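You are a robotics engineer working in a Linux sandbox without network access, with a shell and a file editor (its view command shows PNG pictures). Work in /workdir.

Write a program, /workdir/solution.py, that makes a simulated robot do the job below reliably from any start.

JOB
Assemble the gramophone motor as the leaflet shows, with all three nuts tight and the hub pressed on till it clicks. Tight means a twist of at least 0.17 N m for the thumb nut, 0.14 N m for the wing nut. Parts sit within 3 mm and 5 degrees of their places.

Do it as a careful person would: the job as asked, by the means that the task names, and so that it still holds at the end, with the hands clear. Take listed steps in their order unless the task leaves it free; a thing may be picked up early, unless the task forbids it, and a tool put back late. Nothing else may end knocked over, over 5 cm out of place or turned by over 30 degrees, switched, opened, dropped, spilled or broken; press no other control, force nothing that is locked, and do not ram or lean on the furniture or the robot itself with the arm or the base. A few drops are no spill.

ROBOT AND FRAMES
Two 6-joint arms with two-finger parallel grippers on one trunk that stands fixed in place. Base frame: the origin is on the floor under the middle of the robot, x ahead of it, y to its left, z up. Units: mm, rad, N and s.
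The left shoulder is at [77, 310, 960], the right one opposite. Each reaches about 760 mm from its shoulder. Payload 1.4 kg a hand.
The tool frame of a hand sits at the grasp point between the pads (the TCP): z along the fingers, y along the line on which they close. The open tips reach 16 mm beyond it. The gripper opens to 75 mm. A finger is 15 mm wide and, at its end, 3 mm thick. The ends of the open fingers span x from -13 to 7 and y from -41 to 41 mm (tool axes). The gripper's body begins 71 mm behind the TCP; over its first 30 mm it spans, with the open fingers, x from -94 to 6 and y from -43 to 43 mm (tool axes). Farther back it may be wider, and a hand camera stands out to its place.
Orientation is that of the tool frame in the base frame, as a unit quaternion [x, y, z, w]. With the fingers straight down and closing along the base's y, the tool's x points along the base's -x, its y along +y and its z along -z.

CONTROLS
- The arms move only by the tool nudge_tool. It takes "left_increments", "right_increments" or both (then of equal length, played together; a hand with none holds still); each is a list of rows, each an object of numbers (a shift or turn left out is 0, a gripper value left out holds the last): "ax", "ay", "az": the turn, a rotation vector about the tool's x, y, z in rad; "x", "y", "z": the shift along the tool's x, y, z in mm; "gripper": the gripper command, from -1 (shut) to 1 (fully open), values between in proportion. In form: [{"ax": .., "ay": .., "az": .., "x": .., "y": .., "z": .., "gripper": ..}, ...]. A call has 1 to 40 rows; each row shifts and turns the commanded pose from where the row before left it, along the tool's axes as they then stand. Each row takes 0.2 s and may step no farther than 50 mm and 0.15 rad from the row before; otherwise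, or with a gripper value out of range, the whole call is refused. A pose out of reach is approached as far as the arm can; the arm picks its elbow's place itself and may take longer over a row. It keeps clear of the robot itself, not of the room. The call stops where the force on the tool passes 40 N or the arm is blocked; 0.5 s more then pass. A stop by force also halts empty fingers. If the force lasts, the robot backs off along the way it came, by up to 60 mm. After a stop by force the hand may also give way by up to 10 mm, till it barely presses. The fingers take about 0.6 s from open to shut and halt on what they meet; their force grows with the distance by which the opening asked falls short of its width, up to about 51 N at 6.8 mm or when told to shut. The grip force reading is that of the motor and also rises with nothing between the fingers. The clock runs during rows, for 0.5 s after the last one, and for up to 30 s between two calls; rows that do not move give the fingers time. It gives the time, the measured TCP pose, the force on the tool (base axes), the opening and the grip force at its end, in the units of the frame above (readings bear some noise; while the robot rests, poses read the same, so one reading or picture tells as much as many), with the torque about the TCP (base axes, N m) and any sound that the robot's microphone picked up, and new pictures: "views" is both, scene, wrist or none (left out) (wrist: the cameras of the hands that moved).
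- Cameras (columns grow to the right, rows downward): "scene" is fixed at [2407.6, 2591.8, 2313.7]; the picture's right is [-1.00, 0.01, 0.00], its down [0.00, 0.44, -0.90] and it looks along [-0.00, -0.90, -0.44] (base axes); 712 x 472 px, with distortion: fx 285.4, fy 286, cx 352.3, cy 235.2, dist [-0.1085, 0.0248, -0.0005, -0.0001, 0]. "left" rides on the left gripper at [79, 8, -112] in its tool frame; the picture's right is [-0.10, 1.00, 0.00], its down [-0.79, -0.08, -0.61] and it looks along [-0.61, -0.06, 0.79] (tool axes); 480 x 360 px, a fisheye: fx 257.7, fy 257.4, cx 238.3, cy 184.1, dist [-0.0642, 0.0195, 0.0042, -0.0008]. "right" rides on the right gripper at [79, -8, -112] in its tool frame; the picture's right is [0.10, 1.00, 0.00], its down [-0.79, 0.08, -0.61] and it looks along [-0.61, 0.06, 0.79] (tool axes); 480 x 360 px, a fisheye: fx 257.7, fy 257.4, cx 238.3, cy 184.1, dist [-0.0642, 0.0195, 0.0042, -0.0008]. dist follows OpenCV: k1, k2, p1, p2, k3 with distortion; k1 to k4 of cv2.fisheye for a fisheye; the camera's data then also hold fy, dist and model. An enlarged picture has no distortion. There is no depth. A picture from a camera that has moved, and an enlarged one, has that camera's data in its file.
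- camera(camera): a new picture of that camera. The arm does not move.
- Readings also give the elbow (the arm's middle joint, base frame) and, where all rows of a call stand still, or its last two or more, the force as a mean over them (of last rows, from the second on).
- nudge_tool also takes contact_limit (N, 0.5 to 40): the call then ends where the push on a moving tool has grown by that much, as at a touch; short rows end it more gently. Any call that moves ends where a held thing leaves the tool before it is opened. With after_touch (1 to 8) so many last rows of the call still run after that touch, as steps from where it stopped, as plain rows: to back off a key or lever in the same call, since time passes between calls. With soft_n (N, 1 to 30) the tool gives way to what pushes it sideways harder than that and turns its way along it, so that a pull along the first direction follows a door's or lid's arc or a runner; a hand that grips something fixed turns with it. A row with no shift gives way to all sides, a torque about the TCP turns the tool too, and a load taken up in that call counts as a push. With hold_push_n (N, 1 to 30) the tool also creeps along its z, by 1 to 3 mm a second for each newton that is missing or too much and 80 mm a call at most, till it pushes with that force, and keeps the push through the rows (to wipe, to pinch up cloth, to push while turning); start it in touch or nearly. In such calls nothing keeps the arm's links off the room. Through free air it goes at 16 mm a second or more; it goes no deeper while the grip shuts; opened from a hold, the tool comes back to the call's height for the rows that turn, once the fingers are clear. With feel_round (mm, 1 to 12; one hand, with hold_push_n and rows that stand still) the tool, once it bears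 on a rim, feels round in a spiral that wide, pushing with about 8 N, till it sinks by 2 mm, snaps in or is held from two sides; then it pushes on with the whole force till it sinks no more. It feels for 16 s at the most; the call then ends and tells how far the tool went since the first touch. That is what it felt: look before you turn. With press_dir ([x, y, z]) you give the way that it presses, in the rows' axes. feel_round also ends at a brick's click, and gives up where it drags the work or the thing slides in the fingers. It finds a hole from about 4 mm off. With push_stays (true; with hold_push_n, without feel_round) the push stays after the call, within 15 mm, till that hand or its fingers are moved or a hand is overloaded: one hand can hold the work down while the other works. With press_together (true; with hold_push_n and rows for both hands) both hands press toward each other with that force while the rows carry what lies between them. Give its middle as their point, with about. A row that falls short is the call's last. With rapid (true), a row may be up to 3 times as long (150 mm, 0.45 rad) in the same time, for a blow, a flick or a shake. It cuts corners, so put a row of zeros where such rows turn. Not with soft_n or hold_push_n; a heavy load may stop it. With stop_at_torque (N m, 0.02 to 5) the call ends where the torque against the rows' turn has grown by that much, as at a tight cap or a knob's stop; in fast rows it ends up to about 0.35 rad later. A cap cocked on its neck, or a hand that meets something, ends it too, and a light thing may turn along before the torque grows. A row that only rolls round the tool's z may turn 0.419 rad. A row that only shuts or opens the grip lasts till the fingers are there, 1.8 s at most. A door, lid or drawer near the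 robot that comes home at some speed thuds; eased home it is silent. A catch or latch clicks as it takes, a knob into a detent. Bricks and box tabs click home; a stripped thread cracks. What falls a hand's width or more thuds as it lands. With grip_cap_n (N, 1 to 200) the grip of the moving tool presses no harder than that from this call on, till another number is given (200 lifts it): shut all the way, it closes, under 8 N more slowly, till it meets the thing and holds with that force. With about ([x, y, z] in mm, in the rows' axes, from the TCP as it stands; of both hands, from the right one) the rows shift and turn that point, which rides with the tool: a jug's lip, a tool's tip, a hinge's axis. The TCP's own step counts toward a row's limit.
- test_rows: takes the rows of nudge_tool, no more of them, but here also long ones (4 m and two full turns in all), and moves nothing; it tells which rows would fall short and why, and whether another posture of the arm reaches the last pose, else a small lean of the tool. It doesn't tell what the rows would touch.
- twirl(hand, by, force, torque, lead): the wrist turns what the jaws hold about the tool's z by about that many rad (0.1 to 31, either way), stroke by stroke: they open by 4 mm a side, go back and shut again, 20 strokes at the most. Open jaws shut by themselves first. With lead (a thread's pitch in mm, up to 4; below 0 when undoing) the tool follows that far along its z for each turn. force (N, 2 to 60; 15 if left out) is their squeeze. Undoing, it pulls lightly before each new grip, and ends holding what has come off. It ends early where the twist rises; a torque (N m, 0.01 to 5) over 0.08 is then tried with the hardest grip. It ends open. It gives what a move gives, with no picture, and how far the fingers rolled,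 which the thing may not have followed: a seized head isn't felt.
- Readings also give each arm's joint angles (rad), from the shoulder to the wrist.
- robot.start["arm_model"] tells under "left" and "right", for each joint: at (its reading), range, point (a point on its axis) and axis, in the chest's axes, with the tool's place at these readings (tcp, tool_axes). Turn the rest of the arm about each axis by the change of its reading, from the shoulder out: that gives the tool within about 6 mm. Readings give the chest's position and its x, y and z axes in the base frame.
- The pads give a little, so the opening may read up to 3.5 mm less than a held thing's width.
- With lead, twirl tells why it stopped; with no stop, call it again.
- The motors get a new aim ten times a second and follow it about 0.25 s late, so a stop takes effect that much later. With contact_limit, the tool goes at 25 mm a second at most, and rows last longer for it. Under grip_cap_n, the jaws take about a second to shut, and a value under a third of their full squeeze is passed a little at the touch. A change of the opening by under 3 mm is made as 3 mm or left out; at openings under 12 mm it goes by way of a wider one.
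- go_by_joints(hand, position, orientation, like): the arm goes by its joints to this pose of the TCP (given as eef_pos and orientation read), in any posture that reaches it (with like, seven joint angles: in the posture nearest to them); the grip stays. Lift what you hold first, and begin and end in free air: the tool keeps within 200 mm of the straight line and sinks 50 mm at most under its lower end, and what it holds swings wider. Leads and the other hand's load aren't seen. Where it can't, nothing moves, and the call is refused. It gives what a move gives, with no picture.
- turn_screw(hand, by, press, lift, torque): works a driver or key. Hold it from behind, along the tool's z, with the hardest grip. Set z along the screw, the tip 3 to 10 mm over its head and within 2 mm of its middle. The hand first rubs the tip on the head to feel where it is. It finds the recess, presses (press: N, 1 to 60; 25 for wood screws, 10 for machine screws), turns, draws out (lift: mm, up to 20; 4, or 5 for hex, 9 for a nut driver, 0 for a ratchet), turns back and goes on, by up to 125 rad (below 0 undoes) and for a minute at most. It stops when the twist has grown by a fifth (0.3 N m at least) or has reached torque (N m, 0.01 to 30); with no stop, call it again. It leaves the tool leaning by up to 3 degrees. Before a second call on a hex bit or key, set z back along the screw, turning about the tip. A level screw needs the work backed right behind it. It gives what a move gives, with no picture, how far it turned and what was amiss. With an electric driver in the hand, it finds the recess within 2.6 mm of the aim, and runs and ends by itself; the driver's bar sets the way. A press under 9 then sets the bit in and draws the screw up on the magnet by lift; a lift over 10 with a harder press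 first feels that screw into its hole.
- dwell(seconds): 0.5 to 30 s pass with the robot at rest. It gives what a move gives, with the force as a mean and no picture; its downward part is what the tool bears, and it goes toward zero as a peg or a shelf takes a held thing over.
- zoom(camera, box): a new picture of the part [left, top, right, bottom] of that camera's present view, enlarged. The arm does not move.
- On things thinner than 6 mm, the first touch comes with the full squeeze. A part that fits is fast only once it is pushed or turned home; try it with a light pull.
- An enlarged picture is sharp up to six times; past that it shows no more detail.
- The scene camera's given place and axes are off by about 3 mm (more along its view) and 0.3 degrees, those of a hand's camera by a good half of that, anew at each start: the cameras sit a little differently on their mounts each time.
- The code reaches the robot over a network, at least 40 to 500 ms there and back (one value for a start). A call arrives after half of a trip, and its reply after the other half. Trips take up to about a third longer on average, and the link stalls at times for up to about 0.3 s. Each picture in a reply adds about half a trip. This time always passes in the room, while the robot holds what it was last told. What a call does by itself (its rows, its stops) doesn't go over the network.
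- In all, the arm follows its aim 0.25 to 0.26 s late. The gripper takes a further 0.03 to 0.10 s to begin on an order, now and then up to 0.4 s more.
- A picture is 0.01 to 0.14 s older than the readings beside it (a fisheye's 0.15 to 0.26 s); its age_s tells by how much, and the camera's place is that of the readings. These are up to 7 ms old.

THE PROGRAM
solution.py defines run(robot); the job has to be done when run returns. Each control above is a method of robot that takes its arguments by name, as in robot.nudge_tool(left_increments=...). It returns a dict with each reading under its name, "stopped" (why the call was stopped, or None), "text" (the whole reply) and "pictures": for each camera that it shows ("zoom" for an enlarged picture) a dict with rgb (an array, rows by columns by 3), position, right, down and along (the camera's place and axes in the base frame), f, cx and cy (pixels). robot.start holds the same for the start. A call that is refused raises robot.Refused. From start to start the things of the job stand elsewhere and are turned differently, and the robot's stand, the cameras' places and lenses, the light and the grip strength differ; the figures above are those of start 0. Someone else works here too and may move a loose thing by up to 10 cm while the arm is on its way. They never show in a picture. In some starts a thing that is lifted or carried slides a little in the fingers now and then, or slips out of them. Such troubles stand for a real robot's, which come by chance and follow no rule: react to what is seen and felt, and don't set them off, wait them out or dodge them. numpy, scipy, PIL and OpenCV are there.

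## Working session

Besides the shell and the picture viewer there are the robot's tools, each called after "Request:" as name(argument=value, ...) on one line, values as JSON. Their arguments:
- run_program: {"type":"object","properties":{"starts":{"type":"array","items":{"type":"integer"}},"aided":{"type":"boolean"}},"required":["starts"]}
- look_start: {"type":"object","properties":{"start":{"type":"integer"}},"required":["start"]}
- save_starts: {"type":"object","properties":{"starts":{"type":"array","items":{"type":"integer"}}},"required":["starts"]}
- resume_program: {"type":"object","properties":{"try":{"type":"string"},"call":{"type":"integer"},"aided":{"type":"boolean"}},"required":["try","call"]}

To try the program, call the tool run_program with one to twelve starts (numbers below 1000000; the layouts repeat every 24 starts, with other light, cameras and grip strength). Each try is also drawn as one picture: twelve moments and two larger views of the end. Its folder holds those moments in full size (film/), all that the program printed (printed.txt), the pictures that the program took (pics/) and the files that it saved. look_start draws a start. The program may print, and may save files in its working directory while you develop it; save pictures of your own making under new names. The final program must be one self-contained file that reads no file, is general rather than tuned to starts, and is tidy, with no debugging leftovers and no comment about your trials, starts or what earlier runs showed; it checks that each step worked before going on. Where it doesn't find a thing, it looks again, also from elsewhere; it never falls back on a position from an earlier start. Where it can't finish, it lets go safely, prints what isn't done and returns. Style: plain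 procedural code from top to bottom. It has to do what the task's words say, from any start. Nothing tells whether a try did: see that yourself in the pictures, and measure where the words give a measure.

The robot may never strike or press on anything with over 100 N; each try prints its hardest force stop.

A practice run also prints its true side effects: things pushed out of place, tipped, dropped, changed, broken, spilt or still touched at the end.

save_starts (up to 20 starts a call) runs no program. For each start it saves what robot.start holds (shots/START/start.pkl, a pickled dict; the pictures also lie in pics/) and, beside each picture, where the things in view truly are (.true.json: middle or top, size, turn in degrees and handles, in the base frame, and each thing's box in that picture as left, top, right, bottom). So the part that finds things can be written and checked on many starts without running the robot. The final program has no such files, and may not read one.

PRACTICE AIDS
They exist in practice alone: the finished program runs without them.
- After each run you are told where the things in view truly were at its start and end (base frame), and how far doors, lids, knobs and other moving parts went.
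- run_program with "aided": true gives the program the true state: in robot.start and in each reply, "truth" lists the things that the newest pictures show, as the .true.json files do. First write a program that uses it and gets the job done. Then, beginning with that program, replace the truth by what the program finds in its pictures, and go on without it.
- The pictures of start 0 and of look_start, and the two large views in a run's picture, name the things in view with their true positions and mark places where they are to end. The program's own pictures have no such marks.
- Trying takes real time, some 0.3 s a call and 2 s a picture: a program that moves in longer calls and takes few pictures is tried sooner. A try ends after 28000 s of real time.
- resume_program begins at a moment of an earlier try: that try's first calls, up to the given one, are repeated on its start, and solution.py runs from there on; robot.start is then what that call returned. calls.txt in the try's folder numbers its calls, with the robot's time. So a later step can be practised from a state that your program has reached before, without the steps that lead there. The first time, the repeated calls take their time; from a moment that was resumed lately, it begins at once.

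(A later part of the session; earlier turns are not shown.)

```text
[564 t=1188 r=4678/3363]   ov178 refit left hub score 0.76/828 moved [ 0.8 -3.8  0.7 -0.2 -0.3 -0. ] [118.7  39.   16.3] head -55 tilt 0 TRUE [118.  42.  16.] d [-1.  3. -0.] yaw 178.0 tilt 0
[565 t=1189 r=4681/3366]     steer drop 0.0 miss [ 0.4 -0.6 -1.8  0.1  0.2 -0.1] z 26.0 slack 0.1 Fz -0.1
[566 t=1190 r=4682/3367]     steer drop 0.0 miss [ 0.4 -0.2 -1.3  0.1  0.2  0. ] z 25.5 slack 1.1 Fz 0.1
[568 t=1193 r=4695/3381]   took hub True gap 46.7 grip force 51.3
[569 t=1196 r=4699/3384]   travel left miss [ 0.9 -2.1  8.7 -0.6 -0.9  0.5] gap 46.7 weight 1.3
[570 t=1196 r=4700/3385]   ov179 held hub True score 0.64 moved [-0.3 -0.1 -0.5 -0.  -0.   0. ] gap 46.7 [ -1.  -28.9 127.3] head -45 tilt 1 TRUE [ -1. -27. 126.] d [ 0.  2. -1.] yaw -173.0 tilt 1
[571 t=1196 r=4704/3386]   ov180 bed_offset left score 0.55/1307 moved [-1.6 -0.7  1.9 -0.2 -0.3  0.1] 
[572 t=1199 r=4709/3391]     steer drop 0.0 miss [-0.3 -0.9 -0.1 -0.2 -0.4 -0.1] z 140.8 slack -5.9 Fz -1.0
[573 t=1199 r=4710/3392]   ov181 bed_offset left score 0.54/1316 moved [-0.2 -0.4  0.  -0.   0.  -0. ] 
[574 t=1200 r=4712/3394]     steer drop 6.0 miss [ 1.1 -0.4  3.3 -0.   0.1 -0.2] z 137.3 slack -3.4 Fz -0.6
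[575 t=1201 r=4713/3395]     steer drop 3.1 miss [ 0.2  0.3  0.4  0.1  0.3 -0.2] z 137.0 slack -0.6 Fz -0.7
[576 t=1202 r=4715/3396]     steer drop 2.8 miss [ 0.8  0.6  1.5  0.1  0.4 -0.1] z 135.5 slack 0.6 Fz -0.1
[577 t=1203 r=4716/3397]     steer drop 1.3 miss [ 0.8  0.4  1.4  0.4 -0.1  0.3] z 134.0 slack 0.5 Fz -0.6
[578 t=1203 r=4717/3399]     steer drop 0.3 miss [ 1.2  0.9  1.5 -0.  -0.1  0. ] z 132.5 slack -0.7 Fz -2.3
[579 t=1204 r=4718/3400]     steer drop 0.3 miss [-0.7 -0.1 -1.1  0.   0.1 -0. ] z 133.6 slack 0.7 Fz -0.7
[580 t=1206 r=4725/3407]     steer drop 5.9 miss [-1.3 -1.5  9.4 -0.3  0.1 -0.1] z 124.2 slack 6.9 Fz 0.3
[580 t=1206 r=4725/3407]   touch_down True goal [ -6.06 -27.64 119.7 ]
[581 t=1208 r=4735/3416]   lowered, height -1.0
[585 t=1214 r=4784/3465] HEARD snap
[585 t=1216 r=4784/3465]   pressed True [-1.3  0.8 20.5]
[589 t=1222 r=4827/3507]   ov182 bed_offset left score 0.54/1072 moved [-1.   0.8  1.9 -0.1 -0.2  0.2] 
[590 t=1222 r=4830/3510]   ov183 HEIGHT hub -1.9 score 0.68 [  1.7 -31.8 108.1] head -45 tilt 0 TRUE [  0. -31. 109.] d [-2.  1.  1.] yaw -172.0 tilt 0
[590 t=1222 r=4830/3510] checkpoint hub
The motor is assembled.

start 118: the program ran to its end; ended at 1237 s after 568 calls; force stops 0; side effects: none; picture: runs/039_start118/film.png
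truly, at the start (base frame, mm): spring barrel middle [582.0, 112.0, 768.0], turned 129.0 degrees; second wheel middle [570.0, -220.0, 788.0], turned -90.0 degrees; turntable spindle middle [570.0, -370.0, 805.0], turned -90.0 degrees; governor middle [570.0, -300.0, 789.0], turned -90.0 degrees; speed brake middle [497.0, -360.0, 790.0], turned -90.0 degrees; pillar middle [490.0, -235.0, 791.0], turned -90.0 degrees; pillar middle [490.0, -295.0, 791.0], turned -90.0 degrees; motor bridge middle [475.0, 233.0, 771.0], turned -90.0 degrees; pawl middle [314.0, -244.0, 743.0], turned -71.0 degrees; ratchet wheel middle [637.0, 235.0, 751.0], turned -139.0 degrees; thumb nut middle [312.0, -23.0, 747.0], turned -179.0 degrees; thumb nut middle [410.0, -259.0, 759.0], turned -45.0 degrees; wing nut middle [314.0, 87.0, 750.0], turned -151.0 degrees; turntable hub middle [609.0, -11.0, 768.0], turned 138.0 degrees; motor bed middle [465.0, -35.0, 804.0], turned -90.0 degrees; repair board middle [475.0, -35.0, 746.0], turned -90.0 degrees
truly, at the end (base frame, mm): spring barrel middle [465.0, 15.0, 786.0], turned 89.0 degrees; second wheel middle [465.0, -30.0, 798.0], turned -37.0 degrees; turntable spindle middle [465.0, -66.0, 813.0], turned -46.0 degrees; governor middle [464.0, -94.0, 799.0], turned -15.0 degrees; speed brake middle [436.0, -95.0, 798.0], turned -90.0 degrees; pillar middle [465.0, 65.0, 799.0], turned -34.0 degrees; pillar middle [464.0, -135.0, 799.0], turned -150.0 degrees; motor bridge middle [465.0, -35.0, 839.0], turned -90.0 degrees; pawl middle [469.0, -12.0, 843.0], turned -88.0 degrees; ratchet wheel middle [465.0, 15.0, 842.0], turned 173.0 degrees; thumb nut middle [465.0, 65.0, 845.0], turned 134.0 degrees; thumb nut middle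 [465.0, -135.0, 845.0], turned -49.0 degrees; wing nut middle [465.0, 15.0, 857.0], turned 121.0 degrees; turntable hub middle [465.0, -66.0, 861.0], turned 106.0 degrees; peg board middle [529.0, -296.0, 767.0], turned -90.0 degrees; bridge rest middle [475.0, 233.0, 757.0], turned -90.0 degrees
474/3300]   ov168 HEIGHT wing nut 0.5 score 0.59 [  0.4  50.4 105. ] head 31 tilt 0 TRUE [  0.  50. 105.] d [-0. -0.  0.] yaw 121.0 tilt 0
[541 t=1192 r=4474/3300] checkpoint wing nut
[541 t=1192 r=4475/3300] PLAN hub right cost 2.8 leans 40 40 from [144.53  23.46  16.19] to SEAT
[543 t=1202 r=4485/3310]   travel right miss [-0.4  0.5  1.3  0.3 -0.2  0.1] gap 68.0 
[544 t=1202 r=4489/3311]   ov169 identify right ['hub'] [144.53  23.46  16.19] -> True (hub merit 0.55 score 0.59 [147.5  27.2  17. ] head 68 tilt 0 TRUE [144.  24.  16.] d [-3. -3. -1.] yaw 138.0 tilt 0)
[546 t=1205 r=4495/3316]   ov170 refit right hub score 0.64/827 moved [ 4.  -4.7  0.9  0.2 -0.3  0. ] [151.5  22.4  17.9] head 62 tilt 1 TRUE [144.  24.  16.] d [-7.  2. -2.] yaw 138.0 tilt 0
[547 t=1206 r=4496/3317]     steer drop 0.0 miss [ 0.8  1.1 -0.4  0.2 -0.1  0.1] z 26.1 slack -1.5 Fz 1.6
[549 t=1210 r=4509/3331]   took hub True gap 46.8 grip force 57.9
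[550 t=1212 r=4513/3335]   travel right miss [ 0.8  1.7  7.4  0.8 -0.7 -0.2] gap 46.8 weight 1.1
[551 t=1212 r=4515/3336]   ov171 held hub True score 0.52 moved [ 1.3 -0.  -2.4 -0.3 -1.1  0.2] gap 46.8 [ -2.6 -34.4 128.8] head 30 tilt 0 TRUE [ -4. -36. 128.] d [-1. -2. -1.] yaw 107.0 tilt 1
[552 t=1212 r=4519/3337]   ov172 bed_offset right score 0.49/1406 moved [-1.2  0.5  0.9  0.  -0.2 -0.1] 
[553 t=1215 r=4523/3341]     steer drop 0.0 miss [ 0.2  1.2 -0.7  0.1  0.4  0.1] z 139.7 slack -5.5 Fz -1.4
[554 t=1215 r=4524/3342]   ov173 bed_offset right score 0.49/1385 moved [ 0.3  0.9  1.1 -0.1 -0.2 -0.2] 
[555 t=1216 r=4526/3344]     steer drop 6.0 miss [-0.1  0.8  1.5 -0.4  0.2  0.3] z 138.2 slack -1.0 Fz -2.6
[556 t=1217 r=4528/3346]     steer drop 4.6 miss [-0.8 -0.1  3.  -0.4  0.2  0.2] z 135.2 slack 0.6 Fz 0.2
[557 t=1218 r=4530/3347]     steer drop 1.6 miss [ 0.  -0.1  1.6  0.   0.2 -0.2] z 133.6 slack 0.6 Fz -1.4
[558 t=1220 r=4538/3356]     steer drop 6.5 miss [0.4 0.5 9.9 0.4 0.  0. ] z 123.7 slack 6.0 Fz -0.5
[558 t=1220 r=4538/3356]   touch_down True goal [ -3.79 -31.12 119.1 ]
[559 t=1222 r=4548/3366]   lowered, height -1.0
[562 t=1226 r=4581/3399] HEARD snap
[562 t=1228 r=4581/3399]   pressed True [ 1.8  2.9 14.6]
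[566 t=1233 r=4610/3425]   ov174 bed_offset right score 0.49/1389 moved [-1.6  0.2  1.9  0.  -0.1 -0.1] 
[567 t=1233 r=4613/3427]   ov175 HEIGHT hub -2.0 score 0.61 [  0.7 -30.  108. ] head 30 tilt 0 TRUE [  0. -31. 109.] d [-1. -1.  1.] yaw 106.0 tilt 0
[567 t=1233 r=4613/3427] checkpoint hub
The motor is assembled.

start 119: the program ran to its end; ended at 1269 s after 593 calls; force stops 0; side effects: none; picture: runs/039_start119/film.png
truly, at the start (base frame, mm): spring barrel middle [582.0, 178.0, 768.0], turned 2.0 degrees; turntable spindle middle [570.0, -370.0, 805.0], turned -90.0 degrees; governor middle [570.0, -300.0, 789.0], turned -90.0 degrees; speed brake middle [497.0, -360.0, 790.0], turned -90.0 degrees; pillar middle [490.0, -235.0, 791.0], turned -90.0 degrees; pillar middle [490.0, -295.0, 791.0], turned -90.0 degrees; motor bridge middle [475.0, 233.0, 771.0], turned -90.0 degrees; pawl middle [311.0, 0.0, 745.0], turned 76.0 degrees; ratchet wheel middle [565.0, 255.0, 756.0], turned -90.0 degrees; thumb nut middle [381.0, -217.0, 759.0], turned 80.0 degrees; thumb nut middle [376.0, 128.0, 759.0], turned -50.0 degrees; wing nut middle [344.0, -171.0, 760.0], turned 175.0 degrees; turntable hub middle [580.0, 34.0, 768.0], turned -15.0 degrees; motor bed middle [465.0, -35.0, 804.0], turned -90.0 degrees; repair board middle [475.0, -35.0, 746.0], turned -90.0 degrees; bridge rest middle [475.0, 233.0, 757.0], turned -90.0 degrees
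truly, at the end (base frame, mm): spring barrel middle [465.0, 15.0, 786.0], turned -47.0 degrees; second wheel middle [465.0, -30.0, 798.0], turned -36.0 degrees; turntable spindle middle [464.0, -67.0, 813.0], turned -45.0 degrees; governor middle [465.0, -94.0, 799.0], turned -15.0 degrees; speed brake middle [436.0, -94.0, 798.0], turned -90.0 degrees; pillar middle [465.0, 65.0, 799.0], turned -18.0 degrees; pillar middle [465.0, -136.0, 799.0], turned -154.0 degrees; motor bridge middle [465.0, -35.0, 839.0], turned -90.0 degrees; pawl middle [469.0, -11.0, 843.0], turned -90.0 degrees; ratchet wheel middle [465.0, 15.0, 842.0], turned -165.0 degrees; thumb nut middle [465.0, -135.0, 845.0], turned 91.0 degrees; thumb nut middle [465.0, 65.0, 845.0], turned -54.0 degrees; wing nut middle [465.0, 15.0, 857.0], turned 121.0 degrees; turntable hub middle [464.0, -67.0, 861.0], turned -19.0 degrees; peg board middle [528.0, -295.0, 767.0], turned -89.0 degrees; bridge rest middle [475.0, 233.0, 757.0], turned -90.0 degrees
=4578/3526]   ov183 bed_offset left score 0.64/1110 moved [-1.4 -1.8  0.8 -0.2 -0.4 -0.1] 
[567 t=1220 r=4581/3528]   ov184 HEIGHT wing nut 0.6 score 0.57 [  0.7  50.4 105.1] head 31 tilt 0 TRUE [  0.  50. 105.] d [-1. -0. -0.] yaw 121.0 tilt 0
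[567 t=1220 r=4581/3528] checkpoint wing nut
[567 t=1220 r=4583/3528] PLAN hub left cost 2.1 leans 31 30 from [116.52  67.91  16.3 ] to SEAT
[568 t=1226 r=4586/3532]   travel left miss [ 2.   1.7  4.4 -0.1 -0.4  0.4] gap 67.8 
[569 t=1226 r=4589/3532]   ov185 identify left ['hub'] [116.52  67.91  16.3 ] -> True (hub merit 0.58 score 0.58 [116.9  68.4  16.2] head -32 tilt 1 TRUE [115.  69.  16.] d [-2.  1. -0.] yaw -15.0 tilt 0)
[571 t=1230 r=4595/3537]   ov186 refit left hub score 0.65/897 moved [-1.7 -1.1  0.5  0.1 -0.6  0.1] [115.2  67.3  16.8] head -42 tilt 1 TRUE [115.  69.  16.] d [-0.  2. -1.] yaw -15.0 tilt 0
[572 t=1232 r=4597/3539]     steer drop 0.0 miss [-0.4 -0.9 -0.9  0.2 -0.1  0.3] z 26.4 slack 2.4 Fz 1.2
[574 t=1236 r=4609/3551]   took hub True gap 46.4 grip force 56.9
[575 t=1239 r=4612/3555]   travel left miss [ 0.8 -3.8  4.1 -0.3 -0.7  0.2] gap 46.4 weight 1.1
[576 t=1239 r=4614/3556]   ov187 held hub True score 0.54 moved [-0.4 -0.1  0.  -0.  -0.1  0. ] gap 46.4 [ -1.5 -28.2 132. ] head -45 tilt 1 TRUE [ -1. -27. 131.] d [ 1.  1. -1.] yaw -18.0 tilt 2
[577 t=1239 r=4617/3558]   ov188 bed_offset left score 0.54/968 moved [-1.7 -0.2  1.7 -0.2 -0.5  0. ] 
[578 t=1242 r=4620/3560]     steer drop 0.0 miss [-0.7 -0.7 -0.1 -0.2 -0.3  0.4] z 142.1 slack -2.9 Fz -1.0
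[579 t=1242 r=4622/3561]   ov189 bed_offset left score 0.53/966 moved [ 0.1 -0.2  0.2  0.  -0.  -0. ] 
[580 t=1244 r=4624/3564]     steer drop 6.0 miss [-0.6  1.1  3.1  0.2  0.1 -0.1] z 139.0 slack -0.1 Fz -1.5
[581 t=1245 r=4625/3565]     steer drop 3.2 miss [ 0.5 -0.1  5.4  0.  -0.3 -0. ] z 133.5 slack -2.3 Fz -0.3
[582 t=1247 r=4631/3571]     steer drop 4.3 miss [ 0.5 -0.5  4.6 -0.4  0.2  0.2] z 129.0 slack 5.6 Fz -0.7
[582 t=1247 r=4631/3571]   touch_down True goal [ -4.95 -28.03 121.25]
[583 t=1249 r=4639/3579]   lowered, height -0.5
[587 t=1255 r=4690/3630] HEARD snap
[587 t=1256 r=4690/3630]   pressed True [ 0.2 -0.3 20. ]
[591 t=1263 r=4727/3666]   ov190 bed_offset left score 0.54/1028 moved [-0.7  1.2  1.2 -0.2 -0.4  0.1] 
[592 t=1263 r=4731/3668]   ov191 HEIGHT hub -1.6 score 0.64 [  0.5 -33.3 108.4] head -45 tilt 1 TRUE [ -1. -32. 109.] d [-2.  1.  1.] yaw -19.0 tilt 1
[592 t=1263 r=4731/3668] checkpoint hub
The motor is assembled.

start 96: the program ran to its end; ended at 2070 s after 775 calls; force stops 0; side effects: none; picture: runs/039_start96/film.png
truly, at the start (base frame, mm): spring barrel middle [570.0, 165.0, 768.0], turned -90.0 degrees; second wheel middle [570.0, -220.0, 788.0], turned -90.0 degrees; turntable spindle middle [570.0, -370.0, 805.0], turned -90.0 degrees; governor middle [570.0, -300.0, 789.0], turned -90.0 degrees; speed brake middle [497.0, -360.0, 790.0], turned -90.0 degrees; pillar middle [490.0, -235.0, 791.0], turned -90.0 degrees; pillar middle [490.0, -295.0, 791.0], turned -90.0 degrees; motor bridge middle [475.0, 233.0, 771.0], turned -90.0 degrees; pawl middle [348.0, 209.0, 757.0], turned 122.0 degrees; ratchet wheel middle [692.0, 223.0, 744.0], turned -110.0 degrees; thumb nut middle [395.0,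 201.0, 759.0], turned 89.0 degrees; thumb nut middle [331.0, -186.0, 759.0], turned 10.0 degrees; wing nut middle [340.0, 34.0, 760.0], turned -109.0 degrees; turntable hub middle [622.0, 67.0, 768.0], turned 104.0 degrees; bridge rest middle [475.0, 233.0, 757.0], turned -90.0 degrees; motor bed middle [465.0, -35.0, 804.0], turned -90.0 degrees
truly, at the end (base frame, mm): spring barrel middle [465.0, 15.0, 786.0], turned -134.0 degrees; second wheel middle [465.0, -30.0, 798.0], turned -36.0 degrees; turntable spindle middle [465.0, -66.0, 813.0], turned -45.0 degrees; governor middle [464.0, -94.0, 799.0], turned -15.0 degrees; speed brake middle [436.0, -95.0, 798.0], turned -90.0 degrees; pillar middle [465.0, 65.0, 799.0], turned -38.0 degrees; pillar middle [465.0, -135.0, 799.0], turned -150.0 degrees; motor bridge middle [465.0, -35.0, 839.0], turned -90.0 degrees; pawl middle [469.0, -11.0, 843.0], turned -91.0 degrees; ratchet wheel middle [465.0, 15.0, 842.0], turned -143.0 degrees; thumb nut middle [465.0, 65.0, 845.0], turned 70.0 degrees; thumb nut middle [465.0, -135.0, 845.0], turned 24.0 degrees; wing nut middle [475.0, -6.0, 856.0], turned -165.0 degrees; turntable hub middle [465.0, -66.0, 861.0], turned 88.0 degrees; bridge rest middle [475.0, 233.0, 757.0], turned -90.0 degrees; peg board middle [529.0, -295.0, 767.0], turned -90.0 degrees
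  0.] -> False 
[746 t=2015 r=5918/3942]   travel right miss [-0.6  1.   3.   0.3 -0.5 -0.2] gap 74.7 
[747 t=2015 r=5919/3942] ov349 spots [(194, -212), (52, -108)]
[748 t=2015 r=5924/3944]   ov350 identify right ['wing nut'] [ 194. -212.    0.] -> False 
SKIPPED wing nut not found: wing nut
[748 t=2015 r=5925/3944] PLAN hub left cost 2.2 leans 35 35 from [159.4  102.95  15.85] to SEAT
[750 t=2027 r=5934/3953]   travel left miss [-0.9 -1.2 -2.7 -0.2  0.  -0.1] gap 67.7 
[751 t=2027 r=5938/3954]   ov351 identify left ['hub'] [159.4  102.95  15.85] -> True (hub merit 0.45 score 0.62 [158.1 102.5  16.3] head -2 tilt 0 TRUE [157. 102.  16.] d [-1. -1. -0.] yaw 104.0 tilt 0)
[753 t=2032 r=5942/3959]   ov352 refit left hub score 0.66/846 moved [-1.4 -1.3  0.4  0.1 -0.3  0. ] [156.7 101.2  16.6] head -28 tilt 0 TRUE [157. 102.  16.] d [ 0.  1. -1.] yaw 104.0 tilt 0
[754 t=2033 r=5944/3960]     steer drop 0.0 miss [ 1.3 -1.1  0.1 -0.  -0.4 -0.1] z 25.0 slack 0.8 Fz 0.8
[756 t=2037 r=5956/3972]   took hub True gap 46.6 grip force 51.0
[757 t=2040 r=5961/3977]   travel left miss [ 0.2 -1.4  4.8 -0.5 -0.6  0.1] gap 46.6 weight 1.3
[758 t=2040 r=5962/3978]   ov353 held hub True score 0.63 moved [ 0.  -0.2  0.5 -0.   0.2  0. ] gap 46.6 [  0.  -29.7 130.7] head -45 tilt 1 TRUE [  0. -29. 129.] d [-0.  1. -2.] yaw 87.0 tilt 1
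[759 t=2040 r=5965/3980]   ov354 bed_offset left score 0.51/906 moved [-0.7  0.   1.7 -0.2 -0.2 -0.1] 
[760 t=2042 r=5969/3984]     steer drop 0.0 miss [-1.2 -0.9  0.8  0.  -0.1 -0.3] z 140.9 slack -4.0 Fz -1.8
[761 t=2042 r=5970/3985]   ov355 bed_offset left score 0.51/935 moved [ 0.   0.  -0.  -0.   0.  -0.1] 
[762 t=2044 r=5973/3988]     steer drop 5.9 miss [-0.8 -0.1  4.7  0.1 -0.1  0. ] z 136.4 slack -2.6 Fz -0.5
[763 t=2045 r=5974/3989]     steer drop 1.2 miss [-0.4 -0.6  1.   0.1  0.1 -0.1] z 135.3 slack -2.4 Fz -1.7
[764 t=2047 r=5983/3998]     steer drop 6.6 miss [ 0.9 -1.3  8.  -0.1 -0.1 -0.1] z 127.3 slack 6.0 Fz -0.9
[764 t=2047 r=5983/3998]   touch_down True goal [ -5.51 -25.86 120.69]
[765 t=2049 r=5993/4008]   lowered, height -0.7
[769 t=2056 r=6042/4057] HEARD snap
[769 t=2057 r=6042/4057]   pressed True [-0.8  0.4 19.5]
[773 t=2064 r=6071/4085]   ov356 bed_offset left score 0.53/970 moved [ 0.2  1.9  1.6 -0.1 -0.2  0.1] 
[774 t=2064 r=6074/4087]   ov357 HEIGHT hub -1.6 score 0.70 [  1.1 -32.3 108.4] head -45 tilt 0 TRUE [  0. -31. 109.] d [-1.  1.  1.] yaw 88.0 tilt 0
[774 t=2064 r=6074/4087] checkpoint hub
The motor is assembled.

start 104: the program ran to its end; ended at 1184 s after 590 calls; force stops 0; side effects: none; picture: runs/039_start104/film.png
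truly, at the start (base frame, mm): spring barrel middle [570.0, 165.0, 768.0], turned -90.0 degrees; second wheel middle [570.0, -220.0, 788.0], turned -90.0 degrees; turntable spindle middle [570.0, -370.0, 805.0], turned -90.0 degrees; governor middle [570.0, -300.0, 789.0], turned -90.0 degrees; speed brake middle [497.0, -360.0, 790.0], turned -90.0 degrees; pillar middle [490.0, -235.0, 791.0], turned -90.0 degrees; pillar middle [490.0, -295.0, 791.0], turned -90.0 degrees; motor bridge middle [475.0, 233.0, 771.0], turned -90.0 degrees; pawl middle [404.0, 189.0, 757.0], turned -29.0 degrees; ratchet wheel middle [555.0, 300.0, 756.0], turned -121.0 degrees; thumb nut middle [430.0, -353.0, 759.0], turned -115.0 degrees; thumb nut middle [296.0, -253.0, 747.0], turned 25.0 degrees; wing nut middle [339.0, 1.0, 760.0], turned -144.0 degrees; turntable hub middle [620.0, 66.0, 768.0], turned -178.0 degrees; bridge rest middle [475.0, 233.0, 757.0], turned -90.0 degrees; peg board middle [530.0, -295.0, 767.0], turned -90.0 degrees
truly, at the end (base frame, mm): spring barrel middle [465.0, 15.0, 786.0], turned -133.0 degrees; second wheel middle [465.0, -30.0, 798.0], turned -36.0 degrees; turntable spindle middle [465.0, -66.0, 813.0], turned -60.0 degrees; governor middle [464.0, -94.0, 799.0], turned -15.0 degrees; speed brake middle [436.0, -94.0, 798.0], turned -90.0 degrees; pillar middle [464.0, 65.0, 799.0], turned -39.0 degrees; pillar middle [465.0, -136.0, 799.0], turned -172.0 degrees; motor bridge middle [465.0, -35.0, 839.0], turned -90.0 degrees; pawl middle [469.0, -11.0, 843.0], turned -90.0 degrees; ratchet wheel middle [464.0, 15.0, 842.0], turned 177.0 degrees; thumb nut middle [465.0, -135.0, 845.0], turned -98.0 degrees; thumb nut middle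 [465.0, 65.0, 845.0], turned -109.0 degrees; wing nut middle [465.0, 15.0, 857.0], turned 135.0 degrees; turntable hub middle [465.0, -66.0, 861.0], turned 162.0 degrees; bridge rest middle [475.0, 233.0, 757.0], turned -90.0 degrees; peg board middle [529.0, -295.0, 767.0], turned -90.0 degrees
0. -4.] yaw 135.0 tilt 0
SKIPPED wing nut the wing nut is tight, but not seen on its seat
[563 t=1140 r=4637/3425] PLAN hub left cost 2.3 leans 36 35 from [156.81 102.15  16.18] to SEAT
[564 t=1145 r=4641/3428]   travel left miss [ 0.4 -0.1  4.5 -0.3 -0.9 -0.2] gap 67.8 
[565 t=1145 r=4646/3429]   ov180 identify left ['hub'] [156.81 102.15  16.18] -> True (hub merit 0.50 score 0.61 [156.8 102.4  16.7] head -25 tilt 0 TRUE [155. 101.  16.] d [-2. -1. -1.] yaw -178.0 tilt 0)
[567 t=1148 r=4650/3433]   ov181 refit left hub score 0.68/851 moved [-2.2 -0.6  0.9  0.2 -0.2  0. ] [154.6 101.9  17.7] head -25 tilt 0 TRUE [155. 101.  16.] d [ 0. -1. -2.] yaw -178.0 tilt 0
[568 t=1149 r=4652/3435]     steer drop 0.0 miss [-0.  -1.4 -1.4  0.2 -0.   0.2] z 27.4 slack 3.5 Fz 0.8
[570 t=1153 r=4664/3447]   took hub True gap 46.3 grip force 51.0
[571 t=1156 r=4668/3450]   travel left miss [ 0.4 -2.3  4.8 -0.6 -0.5 -0.1] gap 46.3 weight 1.3
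[572 t=1156 r=4669/3451]   ov182 held hub True score 0.63 moved [-0.1  0.4  0.1  0.1  0.  -0.1] gap 46.3 [ -0.6 -28.6 130.7] head -45 tilt 1 TRUE [  0. -28. 129.] d [ 1.  1. -2.] yaw 162.0 tilt 1
[573 t=1156 r=4673/3453]   ov183 bed_offset left score 0.56/848 moved [-1.3 -0.5  1.9 -0.3 -0.3 -0.1] 
[574 t=1158 r=4676/3456]     steer drop 0.0 miss [ 0.3 -0.6  0.4 -0.1 -0.3  0. ] z 142.6 slack -4.1 Fz 0.1
[575 t=1158 r=4678/3457]   ov184 bed_offset left score 0.55/851 moved [ 1.3  1.2 -0.1 -0.  -0.1  0.1] 
[576 t=1159 r=4680/3459]     steer drop 6.0 miss [0.9 1.  2.7 0.5 0.2 0.1] z 139.7 slack -1.0 Fz -1.2
[577 t=1160 r=4681/3461]     steer drop 3.3 miss [-0.5 -0.8 -0.1  0.2  0.3 -0.1] z 139.8 slack 2.4 Fz -0.4
[578 t=1161 r=4683/3462]     steer drop 3.4 miss [-1.   0.3  2.5  0.2  0.2 -0. ] z 137.3 slack 3.3 Fz -1.7
[579 t=1162 r=4684/3463]     steer drop 0.9 miss [0.  0.5 1.  0.1 0.2 0. ] z 136.2 slack 3.2 Fz -0.4
[580 t=1164 r=4691/3470]     steer drop 6.4 miss [ 1.  -0.6 13.  -0.3 -0.3  0. ] z 123.2 slack 5.7 Fz -0.4
[580 t=1164 r=4691/3470]   touch_down True goal [ -4.02 -26.85 121.84]
[580 t=1164 r=4691/3470]   lowered, height 1.4
[584 t=1170 r=4733/3512] HEARD snap
[584 t=1172 r=4733/3512]   pressed True [ 2.4 -2.4 20. ]
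[588 t=1178 r=4765/3542]   ov185 bed_offset left score 0.56/893 moved [ 0.1  1.8  1.4 -0.1 -0.3  0.2] 
[589 t=1178 r=4768/3544]   ov186 HEIGHT hub -1.3 score 0.70 [  0.9 -31.7 108.7] head -45 tilt 0 TRUE [  0. -31. 109.] d [-1.  1.  0.] yaw 162.0 tilt 0
[589 t=1178 r=4768/3544] checkpoint hub
The motor is assembled.

start 107: the program ran to its end; ended at 4297 s after 1298 calls; force stops 0; side effects: none; picture: runs/039_start107/film.png
truly, at the start (base frame, mm): spring barrel middle [668.0, 274.0, 756.0], turned 92.0 degrees; second wheel middle [570.0, -170.0, 788.0], turned -90.0 degrees; turntable spindle middle [570.0, -320.0, 805.0], turned -90.0 degrees; governor middle [570.0, -250.0, 789.0], turned -90.0 degrees; speed brake middle [497.0, -310.0, 790.0], turned -90.0 degrees; pillar middle [490.0, -185.0, 791.0], turned -90.0 degrees; pillar middle [490.0, -245.0, 791.0], turned -90.0 degrees; motor bridge middle [475.0, 283.0, 771.0], turned -90.0 degrees; pawl middle [368.0, 199.0, 757.0], turned 100.0 degrees; ratchet wheel middle [549.0, 207.0, 756.0], turned 25.0 degrees; thumb nut middle [375.0, 57.0, 759.0], turned -71.0 degrees; thumb nut middle [326.0, 10.0, 759.0], turned -167.0 degrees; wing nut middle [361.0, 279.0, 760.0], turned 102.0 degrees; turntable hub middle [640.0, 350.0, 756.0], turned -4.0 degrees; bridge rest middle [475.0, 283.0, 757.0], turned -90.0 degrees; motor bed middle [465.0, 15.0, 804.0], turned -90.0 degrees
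truly, at the end (base frame, mm): spring barrel middle [465.0, 65.0, 786.0], turned 152.0 degrees; second wheel middle [465.0, 20.0, 798.0], turned -38.0 degrees; turntable spindle middle [465.0, -16.0, 813.0], turned -56.0 degrees; governor middle [465.0, -44.0, 799.0], turned -15.0 degrees; speed brake middle [437.0, -44.0, 798.0], turned -90.0 degrees; pillar middle [465.0, 115.0, 799.0], turned -81.0 degrees; pillar middle [465.0, -85.0, 799.0], turned 170.0 degrees; motor bridge middle [465.0, 15.0, 839.0], turned -90.0 degrees; pawl middle [615.0, 65.0, 757.0], turned -148.0 degrees; ratchet wheel middle [465.0, 65.0, 842.0], turned 179.0 degrees; thumb nut middle [465.0, 115.0, 845.0], turned -35.0 degrees; thumb nut middle [465.0, -85.0, 845.0], turned 162.0 degrees; wing nut middle [465.0, 65.0, 857.0], turned 58.0 degrees; turntable hub middle [465.0, -16.0, 861.0], turned -49.0 degrees; bridge rest middle [475.0, 283.0, 757.0], turned -90.0 degrees; peg board middle [529.0, -245.0, 767.0], turned -90.0 degrees
67.7 
[1270 t=4247 r=11993/8339]   ov517 identify left ['hub'] [178.28 334.54   4.14] -> True (hub merit 0.65 score 0.65 [178.2 334.8   3.5] head -2 tilt 1 TRUE [175. 335.   4.] d [-3.  0.  0.] yaw -4.0 tilt 0)
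[1272 t=4251 r=11999/8345]   ov518 refit left hub score 0.67/894 moved [ 2.2  0.1  2.4  0.7 -0.4 -0. ] [180.4 334.9   6. ] head -0 tilt 0 TRUE [175. 335.   4.] d [-5.  0. -2.] yaw -4.0 tilt 0
[1273 t=4253 r=12001/8347]     steer drop 0.0 miss [ 1.  -0.1 -1.8  0.3  0.   0.2] z 16.9 slack 1.8 Fz 0.3
[1274 t=4254 r=12002/8348]     steer drop 0.0 miss [-0.6  0.9  0.1  0.1  0.   0.1] z 15.0 slack 1.3 Fz -0.8
[1276 t=4258 r=12012/8358]   took hub True gap 46.6 grip force 56.4
[1277 t=4263 r=12022/8368]   travel left miss [ 1.3 -0.6  5.4 -0.2 -0.6  0.1] gap 46.6 weight 1.1
[1278 t=4263 r=12024/8370]   ov519 held hub True score 0.57 moved [-0.4 -0.1 -0.4  0.2 -0.7 -0.1] gap 46.6 [ -1.5 -30.9 130.8] head -45 tilt 0 TRUE [ -1. -30. 131.] d [0. 1. 0.] yaw -48.0 tilt 1
[1279 t=4263 r=12027/8372]   ov520 bed_offset left score 0.60/908 moved [-1.1 -0.5  1.3 -0.  -0.2  0.1] 
[1280 t=4266 r=12032/8377]     steer drop 0.0 miss [-0.2 -0.6 -0.2  0.2 -0.3  0.1] z 138.6 slack -3.9 Fz -2.4
[1281 t=4266 r=12034/8379]   ov521 bed_offset left score 0.61/916 moved [-0.3 -0.3 -0.   0.   0.  -0.1] 
[1282 t=4268 r=12038/8382]     steer drop 6.0 miss [-1.   0.   3.2  0.1  0.1  0.1] z 135.5 slack -0.9 Fz -0.5
[1283 t=4269 r=12040/8384]     steer drop 3.6 miss [-1.   0.2  2.4  0.2  0.2  0.2] z 133.0 slack 0.2 Fz -0.4
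[1284 t=4270 r=12043/8387]     steer drop 1.1 miss [ 1.4 -0.9  4.8 -0.2  0.  -0.1] z 128.2 slack -3.6 Fz -2.3
[1285 t=4271 r=12045/8389]     steer drop 0.3 miss [ 1.  -0.5 -1.9 -0.1  0.  -0.3] z 130.1 slack -1.4 Fz -2.2
[1286 t=4272 r=12047/8392]     steer drop 0.3 miss [ 0.4  0.5 -1.3  0.   0.3  0.1] z 131.4 slack 0.4 Fz -1.5
[1287 t=4274 r=12057/8401]     steer drop 6.0 miss [ 0.4 -0.2 10.3 -0.5 -0.1 -0.1] z 121.1 slack 3.3 Fz -0.6
[1287 t=4274 r=12057/8401]   touch_down True goal [ -4.37 -28.68 117.41]
[1288 t=4276 r=12071/8415]   lowered, height -1.4
[1292 t=4282 r=12133/8478] HEARD snap
[1292 t=4284 r=12133/8478]   pressed True [ 0.3 -0.1 18.3]
[1296 t=4290 r=12165/8508]   ov522 bed_offset left score 0.60/991 moved [-1.8 -1.   1.   0.  -0.1  0. ] 
[1297 t=4290 r=12168/8510]   ov523 HEIGHT hub -2.0 score 0.68 [  0.9 -31.2 108. ] head -45 tilt 0 TRUE [  0. -31. 109.] d [-1.  0.  1.] yaw -49.0 tilt 0
[1297 t=4290 r=12168/8510] checkpoint hub
The motor is assembled.

start 97: the program ran to its end; ended at 909 s after 274 calls; force stops 0; side effects: none; picture: runs/039_start97/film.png
truly, at the start (base frame, mm): spring barrel middle [664.0, 239.0, 756.0], turned 113.0 degrees; turntable spindle middle [570.0, -370.0, 805.0], turned -90.0 degrees; governor middle [570.0, -300.0, 789.0], turned -90.0 degrees; speed brake middle [497.0, -360.0, 790.0], turned -90.0 degrees; pillar middle [490.0, -235.0, 791.0], turned -90.0 degrees; pillar middle [490.0, -295.0, 791.0], turned -90.0 degrees; motor bridge middle [475.0, 233.0, 771.0], turned -90.0 degrees; pawl middle [361.0, 141.0, 757.0], turned 121.0 degrees; ratchet wheel middle [558.0, 176.0, 756.0], turned 27.0 degrees; thumb nut middle [344.0, -198.0, 759.0], turned -60.0 degrees; thumb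 nut middle [367.0, 208.0, 759.0], turned -106.0 degrees; wing nut middle [314.0, -77.0, 750.0], turned -179.0 degrees; turntable hub middle [615.0, 6.0, 768.0], turned -164.0 degrees; motor bed middle [465.0, -35.0, 804.0], turned -90.0 degrees; repair board middle [475.0, -35.0, 746.0], turned -90.0 degrees; bridge rest middle [475.0, 233.0, 757.0], turned -90.0 degrees
truly, at the end (base frame, mm): spring barrel middle [465.0, 15.0, 786.0], turned 57.0 degrees; second wheel middle [465.0, -30.0, 798.0], turned -36.0 degrees; turntable spindle middle [465.0, -66.0, 813.0], turned -60.0 degrees; governor middle [465.0, -94.0, 799.0], turned -15.0 degrees; speed brake middle [497.0, -356.0, 790.0], turned -83.0 degrees; pillar middle [490.0, -235.0, 791.0], turned -90.0 degrees; pillar middle [490.0, -295.0, 791.0], turned -90.0 degrees; motor bridge middle [475.0, 233.0, 771.0], turned -90.0 degrees; pawl middle [361.0, 141.0, 757.0], turned 121.0 degrees; ratchet wheel middle [558.0, 176.0, 756.0], turned 27.0 degrees; thumb nut middle [344.0, -198.0, 759.0], turned -60.0 degrees; thumb nut middle [367.0, 208.0, 759.0], turned -106.0 degrees; wing nut middle [314.0, -77.0, 750.0], turned -179.0 degrees; turntable hub middle [615.0, 6.0, 768.0], turned -164.0 degrees; bridge rest middle [475.0, 233.0, 757.0], turned -90.0 degrees; peg board middle [530.0, -295.0, 767.0], turned -90.0 degrees
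84 
[264 t=851 r=2767/1373]   travel right miss [ 1.7 -0.6 -2.5 -0.4  0.5  0.3] gap 33.3 
[265 t=851 r=2773/1374]   ov111 identify right ['brake'] [  53.15 -314.75   17.14] -> True (brake merit 0.79 score 0.79 [  34.3 -318.8   39.5] head 7 tilt 1 TRUE [  32. -321.   38.] d [-2. -2. -1.] yaw -83.0 tilt 0)
[265 t=851 r=2773/1374]   took brake False gap 33.3 grip force 0.0
[265 t=851 r=2773/1374] PLAN brake right cost 2.4 leans 25 25 from [  34.27 -318.75   38.46] to SEAT
[266 t=856 r=2779/1381]   travel right miss [-1.4 -0.3  2.   0.1 -0.3 -0.3] gap 33.3 
[267 t=856 r=2788/1382]   ov112 identify right ['brake'] [  34.27 -318.75   38.46] -> True (brake merit 0.44 score 0.46 [  52.9 -315.    17.1] head 18 tilt 84 TRUE [  32. -321.   38.] d [-21.  -6.  21.] yaw -83.0 tilt 0)
[267 t=856 r=2788/1382]   took brake False gap 33.3 grip force 0.0
[267 t=856 r=2804/1382] PLAN brake right cost 7.3 leans 11 11 from [  52.9  -315.04   17.11] to [ -75.  -228.     9.2] head -90 tilt 84 
[268 t=877 r=2828/1406]   travel right miss [ 0.4  1.1 -1.8  0.   0.2  0.4] gap 33.3 
[269 t=877 r=2833/1406]   ov113 identify right ['brake'] [  52.9  -315.04   17.11] -> True (brake merit 0.80 score 0.80 [  34.3 -318.7   39.6] head 7 tilt 1 TRUE [  32. -321.   38.] d [-2. -2. -2.] yaw -83.0 tilt 0)
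[269 t=877 r=2833/1406]   took brake False gap 33.3 grip force 0.1
[269 t=877 r=2833/1406] PLAN brake right cost 2.4 leans 26 25 from [  34.28 -318.71   38.56] to SEAT
[270 t=882 r=2839/1413]   travel right miss [ 0.1 -0.1  1.7  0.1 -0.1 -0.3] gap 33.3 
[271 t=882 r=2846/1414]   ov114 identify right ['brake'] [  34.28 -318.71   38.56] -> True (brake merit 0.31 score 0.47 [  52.3 -314.6   17.6] head 18 tilt 84 TRUE [  32. -321.   38.] d [-20.  -6.  20.] yaw -83.0 tilt 0)
[271 t=882 r=2846/1414]   took brake False gap 33.3 grip force 0.0
[271 t=882 r=2860/1414] PLAN brake right cost 7.3 leans 6 6 from [  52.3  -314.62   17.6 ] to [ -75.  -228.     9.2] head -90 tilt 84 
[272 t=903 r=2885/1439]   travel right miss [ 0.5  1.2 -1.7 -0.1  0.4  0.1] gap 33.3 
[273 t=903 r=2890/1440]   ov115 identify right ['brake'] [  52.3  -314.62   17.6 ] -> True (brake merit 0.79 score 0.79 [  34.6 -318.8   39.5] head 7 tilt 1 TRUE [  32. -321.   38.] d [-3. -2. -2.] yaw -83.0 tilt 0)
[273 t=903 r=2890/1440]   took brake False gap 33.3 grip force 0.0
Stopped: the brake could not be brought to its place
Not done: brake, left pillar, right pillar, bridge, left thumb nut, right thumb nut, pawl, ratchet, wing nut, hub

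start 98: the program ran to its end; ended at 1140 s after 589 calls; force stops 0; side effects: none; picture: runs/039_start98/film.png
truly, at the start (base frame, mm): spring barrel middle [623.0, 223.0, 768.0], turned 45.0 degrees; turntable spindle middle [570.0, -420.0, 805.0], turned -90.0 degrees; governor middle [570.0, -350.0, 789.0], turned -90.0 degrees; speed brake middle [497.0, -410.0, 790.0], turned -90.0 degrees; pillar middle [490.0, -285.0, 791.0], turned -90.0 degrees; pillar middle [490.0, -345.0, 791.0], turned -90.0 degrees; motor bridge middle [475.0, 183.0, 771.0], turned -90.0 degrees; pawl middle [341.0, -14.0, 757.0], turned 74.0 degrees; ratchet wheel middle [593.0, 44.0, 756.0], turned -95.0 degrees; thumb nut middle [411.0, -416.0, 759.0], turned -180.0 degrees; thumb nut middle [411.0, -297.0, 759.0], turned -51.0 degrees; wing nut middle [391.0, 87.0, 760.0], turned -32.0 degrees; turntable hub middle [594.0, -62.0, 768.0], turned -126.0 degrees; motor bed middle [465.0, -85.0, 804.0], turned -90.0 degrees; bridge rest middle [475.0, 183.0, 757.0], turned -90.0 degrees; repair board middle [475.0, -85.0, 746.0], turned -90.0 degrees
truly, at the end (base frame, mm): spring barrel middle [465.0, -35.0, 786.0], turned -24.0 degrees; second wheel middle [465.0, -80.0, 798.0], turned -15.0 degrees; turntable spindle middle [465.0, -116.0, 813.0], turned -46.0 degrees; governor middle [465.0, -144.0, 799.0], turned -15.0 degrees; speed brake middle [436.0, -144.0, 798.0], turned -90.0 degrees; pillar middle [465.0, 15.0, 799.0], turned -15.0 degrees; pillar middle [464.0, -185.0, 799.0], turned -166.0 degrees; motor bridge middle [465.0, -85.0, 839.0], turned -90.0 degrees; pawl middle [468.0, -61.0, 843.0], turned -89.0 degrees; ratchet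 wheel middle [465.0, -35.0, 842.0], turned -148.0 degrees; thumb nut middle [465.0, -185.0, 845.0], turned -157.0 degrees; thumb nut middle [465.0, 15.0, 845.0], turned -16.0 degrees; wing nut middle [465.0, -35.0, 857.0], turned -179.0 degrees; turntable hub middle [465.0, -117.0, 861.0], turned -159.0 degrees; peg board middle [529.0, -345.0, 767.0], turned -90.0 degrees; bridge rest middle [475.0, 183.0, 757.0], turned -90.0 degrees
4  0.6 -4.1  0.2  0.3 -0. ] gap 67.7 
[561 t=1102 r=4544/3357]   ov178 identify right ['hub'] [133.56  19.62  16.26] -> True (hub merit 0.59 score 0.60 [129.6  23.1  16.6] head 66 tilt 0 TRUE [129.  23.  16.] d [-1. -0. -1.] yaw -126.0 tilt 0)
[563 t=1105 r=4549/3361]   ov179 refit right hub score 0.72/829 moved [ 0.9  2.   2.7  0.2 -0.3  0.1] [130.6  25.1  19.3] head 64 tilt 1 TRUE [129.  23.  16.] d [-2. -2. -3.] yaw -126.0 tilt 0
[564 t=1106 r=4550/3363]     steer drop 0.0 miss [ 1.   0.9 -0.4 -0.1 -0.1  0.1] z 27.6 slack 2.1 Fz 1.5
[566 t=1110 r=4563/3375]   took hub True gap 46.4 grip force 57.2
[567 t=1112 r=4567/3379]   travel right miss [ 1.3  1.6  3.3  0.1 -1.2 -0.2] gap 46.4 weight 1.7
[568 t=1112 r=4568/3380]   ov180 held hub True score 0.61 moved [ 0.5  0.1 -0.  -0.   0.1  0. ] gap 46.4 [ -1.7 -32.6 132.3] head 30 tilt 1 TRUE [ -2. -35. 131.] d [-0. -2. -1.] yaw -159.0 tilt 2
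[569 t=1112 r=4571/3381]   ov181 bed_offset right score 0.57/1425 moved [-1.3  0.5  2.1 -0.2 -0.3 -0.1] 
[570 t=1114 r=4574/3384]     steer drop 0.0 miss [ 1.1  0.6  0.1 -0.2 -0.2  0.1] z 142.0 slack -2.5 Fz -1.5
[571 t=1114 r=4576/3385]   ov182 bed_offset right score 0.56/1413 moved [ 0.   0.4 -0.3  0.   0.  -0. ] 
[572 t=1115 r=4577/3387]     steer drop 6.0 miss [-0.5  0.8  1.5 -0.4  0.6  0.1] z 140.4 slack 1.9 Fz -0.4
[573 t=1116 r=4579/3388]     steer drop 5.2 miss [ 0.8 -0.7  5.6  0.1  0.2  0. ] z 134.8 slack 1.6 Fz 0.4
[574 t=1117 r=4580/3389]     steer drop 0.3 miss [ 0.7  0.8  1.7  0.2 -0.   0.2] z 133.1 slack 0.1 Fz -1.8
[575 t=1118 r=4581/3391]     steer drop 0.3 miss [ 0.9 -1.   1.1  0.3 -0.3  0.1] z 132.0 slack -0.6 Fz -1.3
[576 t=1118 r=4582/3392]     steer drop 0.3 miss [-0.8 -0.5 -0.2 -0.1  0.1  0. ] z 132.3 slack -0.1 Fz -0.8
[577 t=1119 r=4583/3393]     steer drop 0.3 miss [-0.8 -0.4 -0.  -0.1  0.1  0. ] z 132.3 slack 0.2 Fz -0.7
[578 t=1121 r=4592/3401]     steer drop 3.6 miss [ 0.5  0.5  5.2 -0.   0.1  0. ] z 127.1 slack 6.0 Fz -0.6
[578 t=1121 r=4592/3401]   touch_down True goal [ -7.1  -33.46 120.73]
[579 t=1123 r=4603/3413]   lowered, height 0.3
[583 t=1128 r=4645/3454] HEARD snap
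[583 t=1130 r=4645/3454]   pressed True [ 1.  -0.4 19.7]
[587 t=1135 r=4668/3475]   ov183 bed_offset right score 0.58/1439 moved [-1.1 -1.2  1.2 -0.2 -0.3 -0.3] 
[588 t=1135 r=4671/3477]   ov184 HEIGHT hub -1.4 score 0.63 [  0.5 -31.1 108.6] head 30 tilt 0 TRUE [  0. -32. 109.] d [-1. -1.  0.] yaw -159.0 tilt 0
[588 t=1135 r=4671/3477] checkpoint hub
The motor is assembled.

start 99: the program ran to its end; ended at 1154 s after 551 calls; force stops 0; side effects: none; picture: runs/039_start99/film.png
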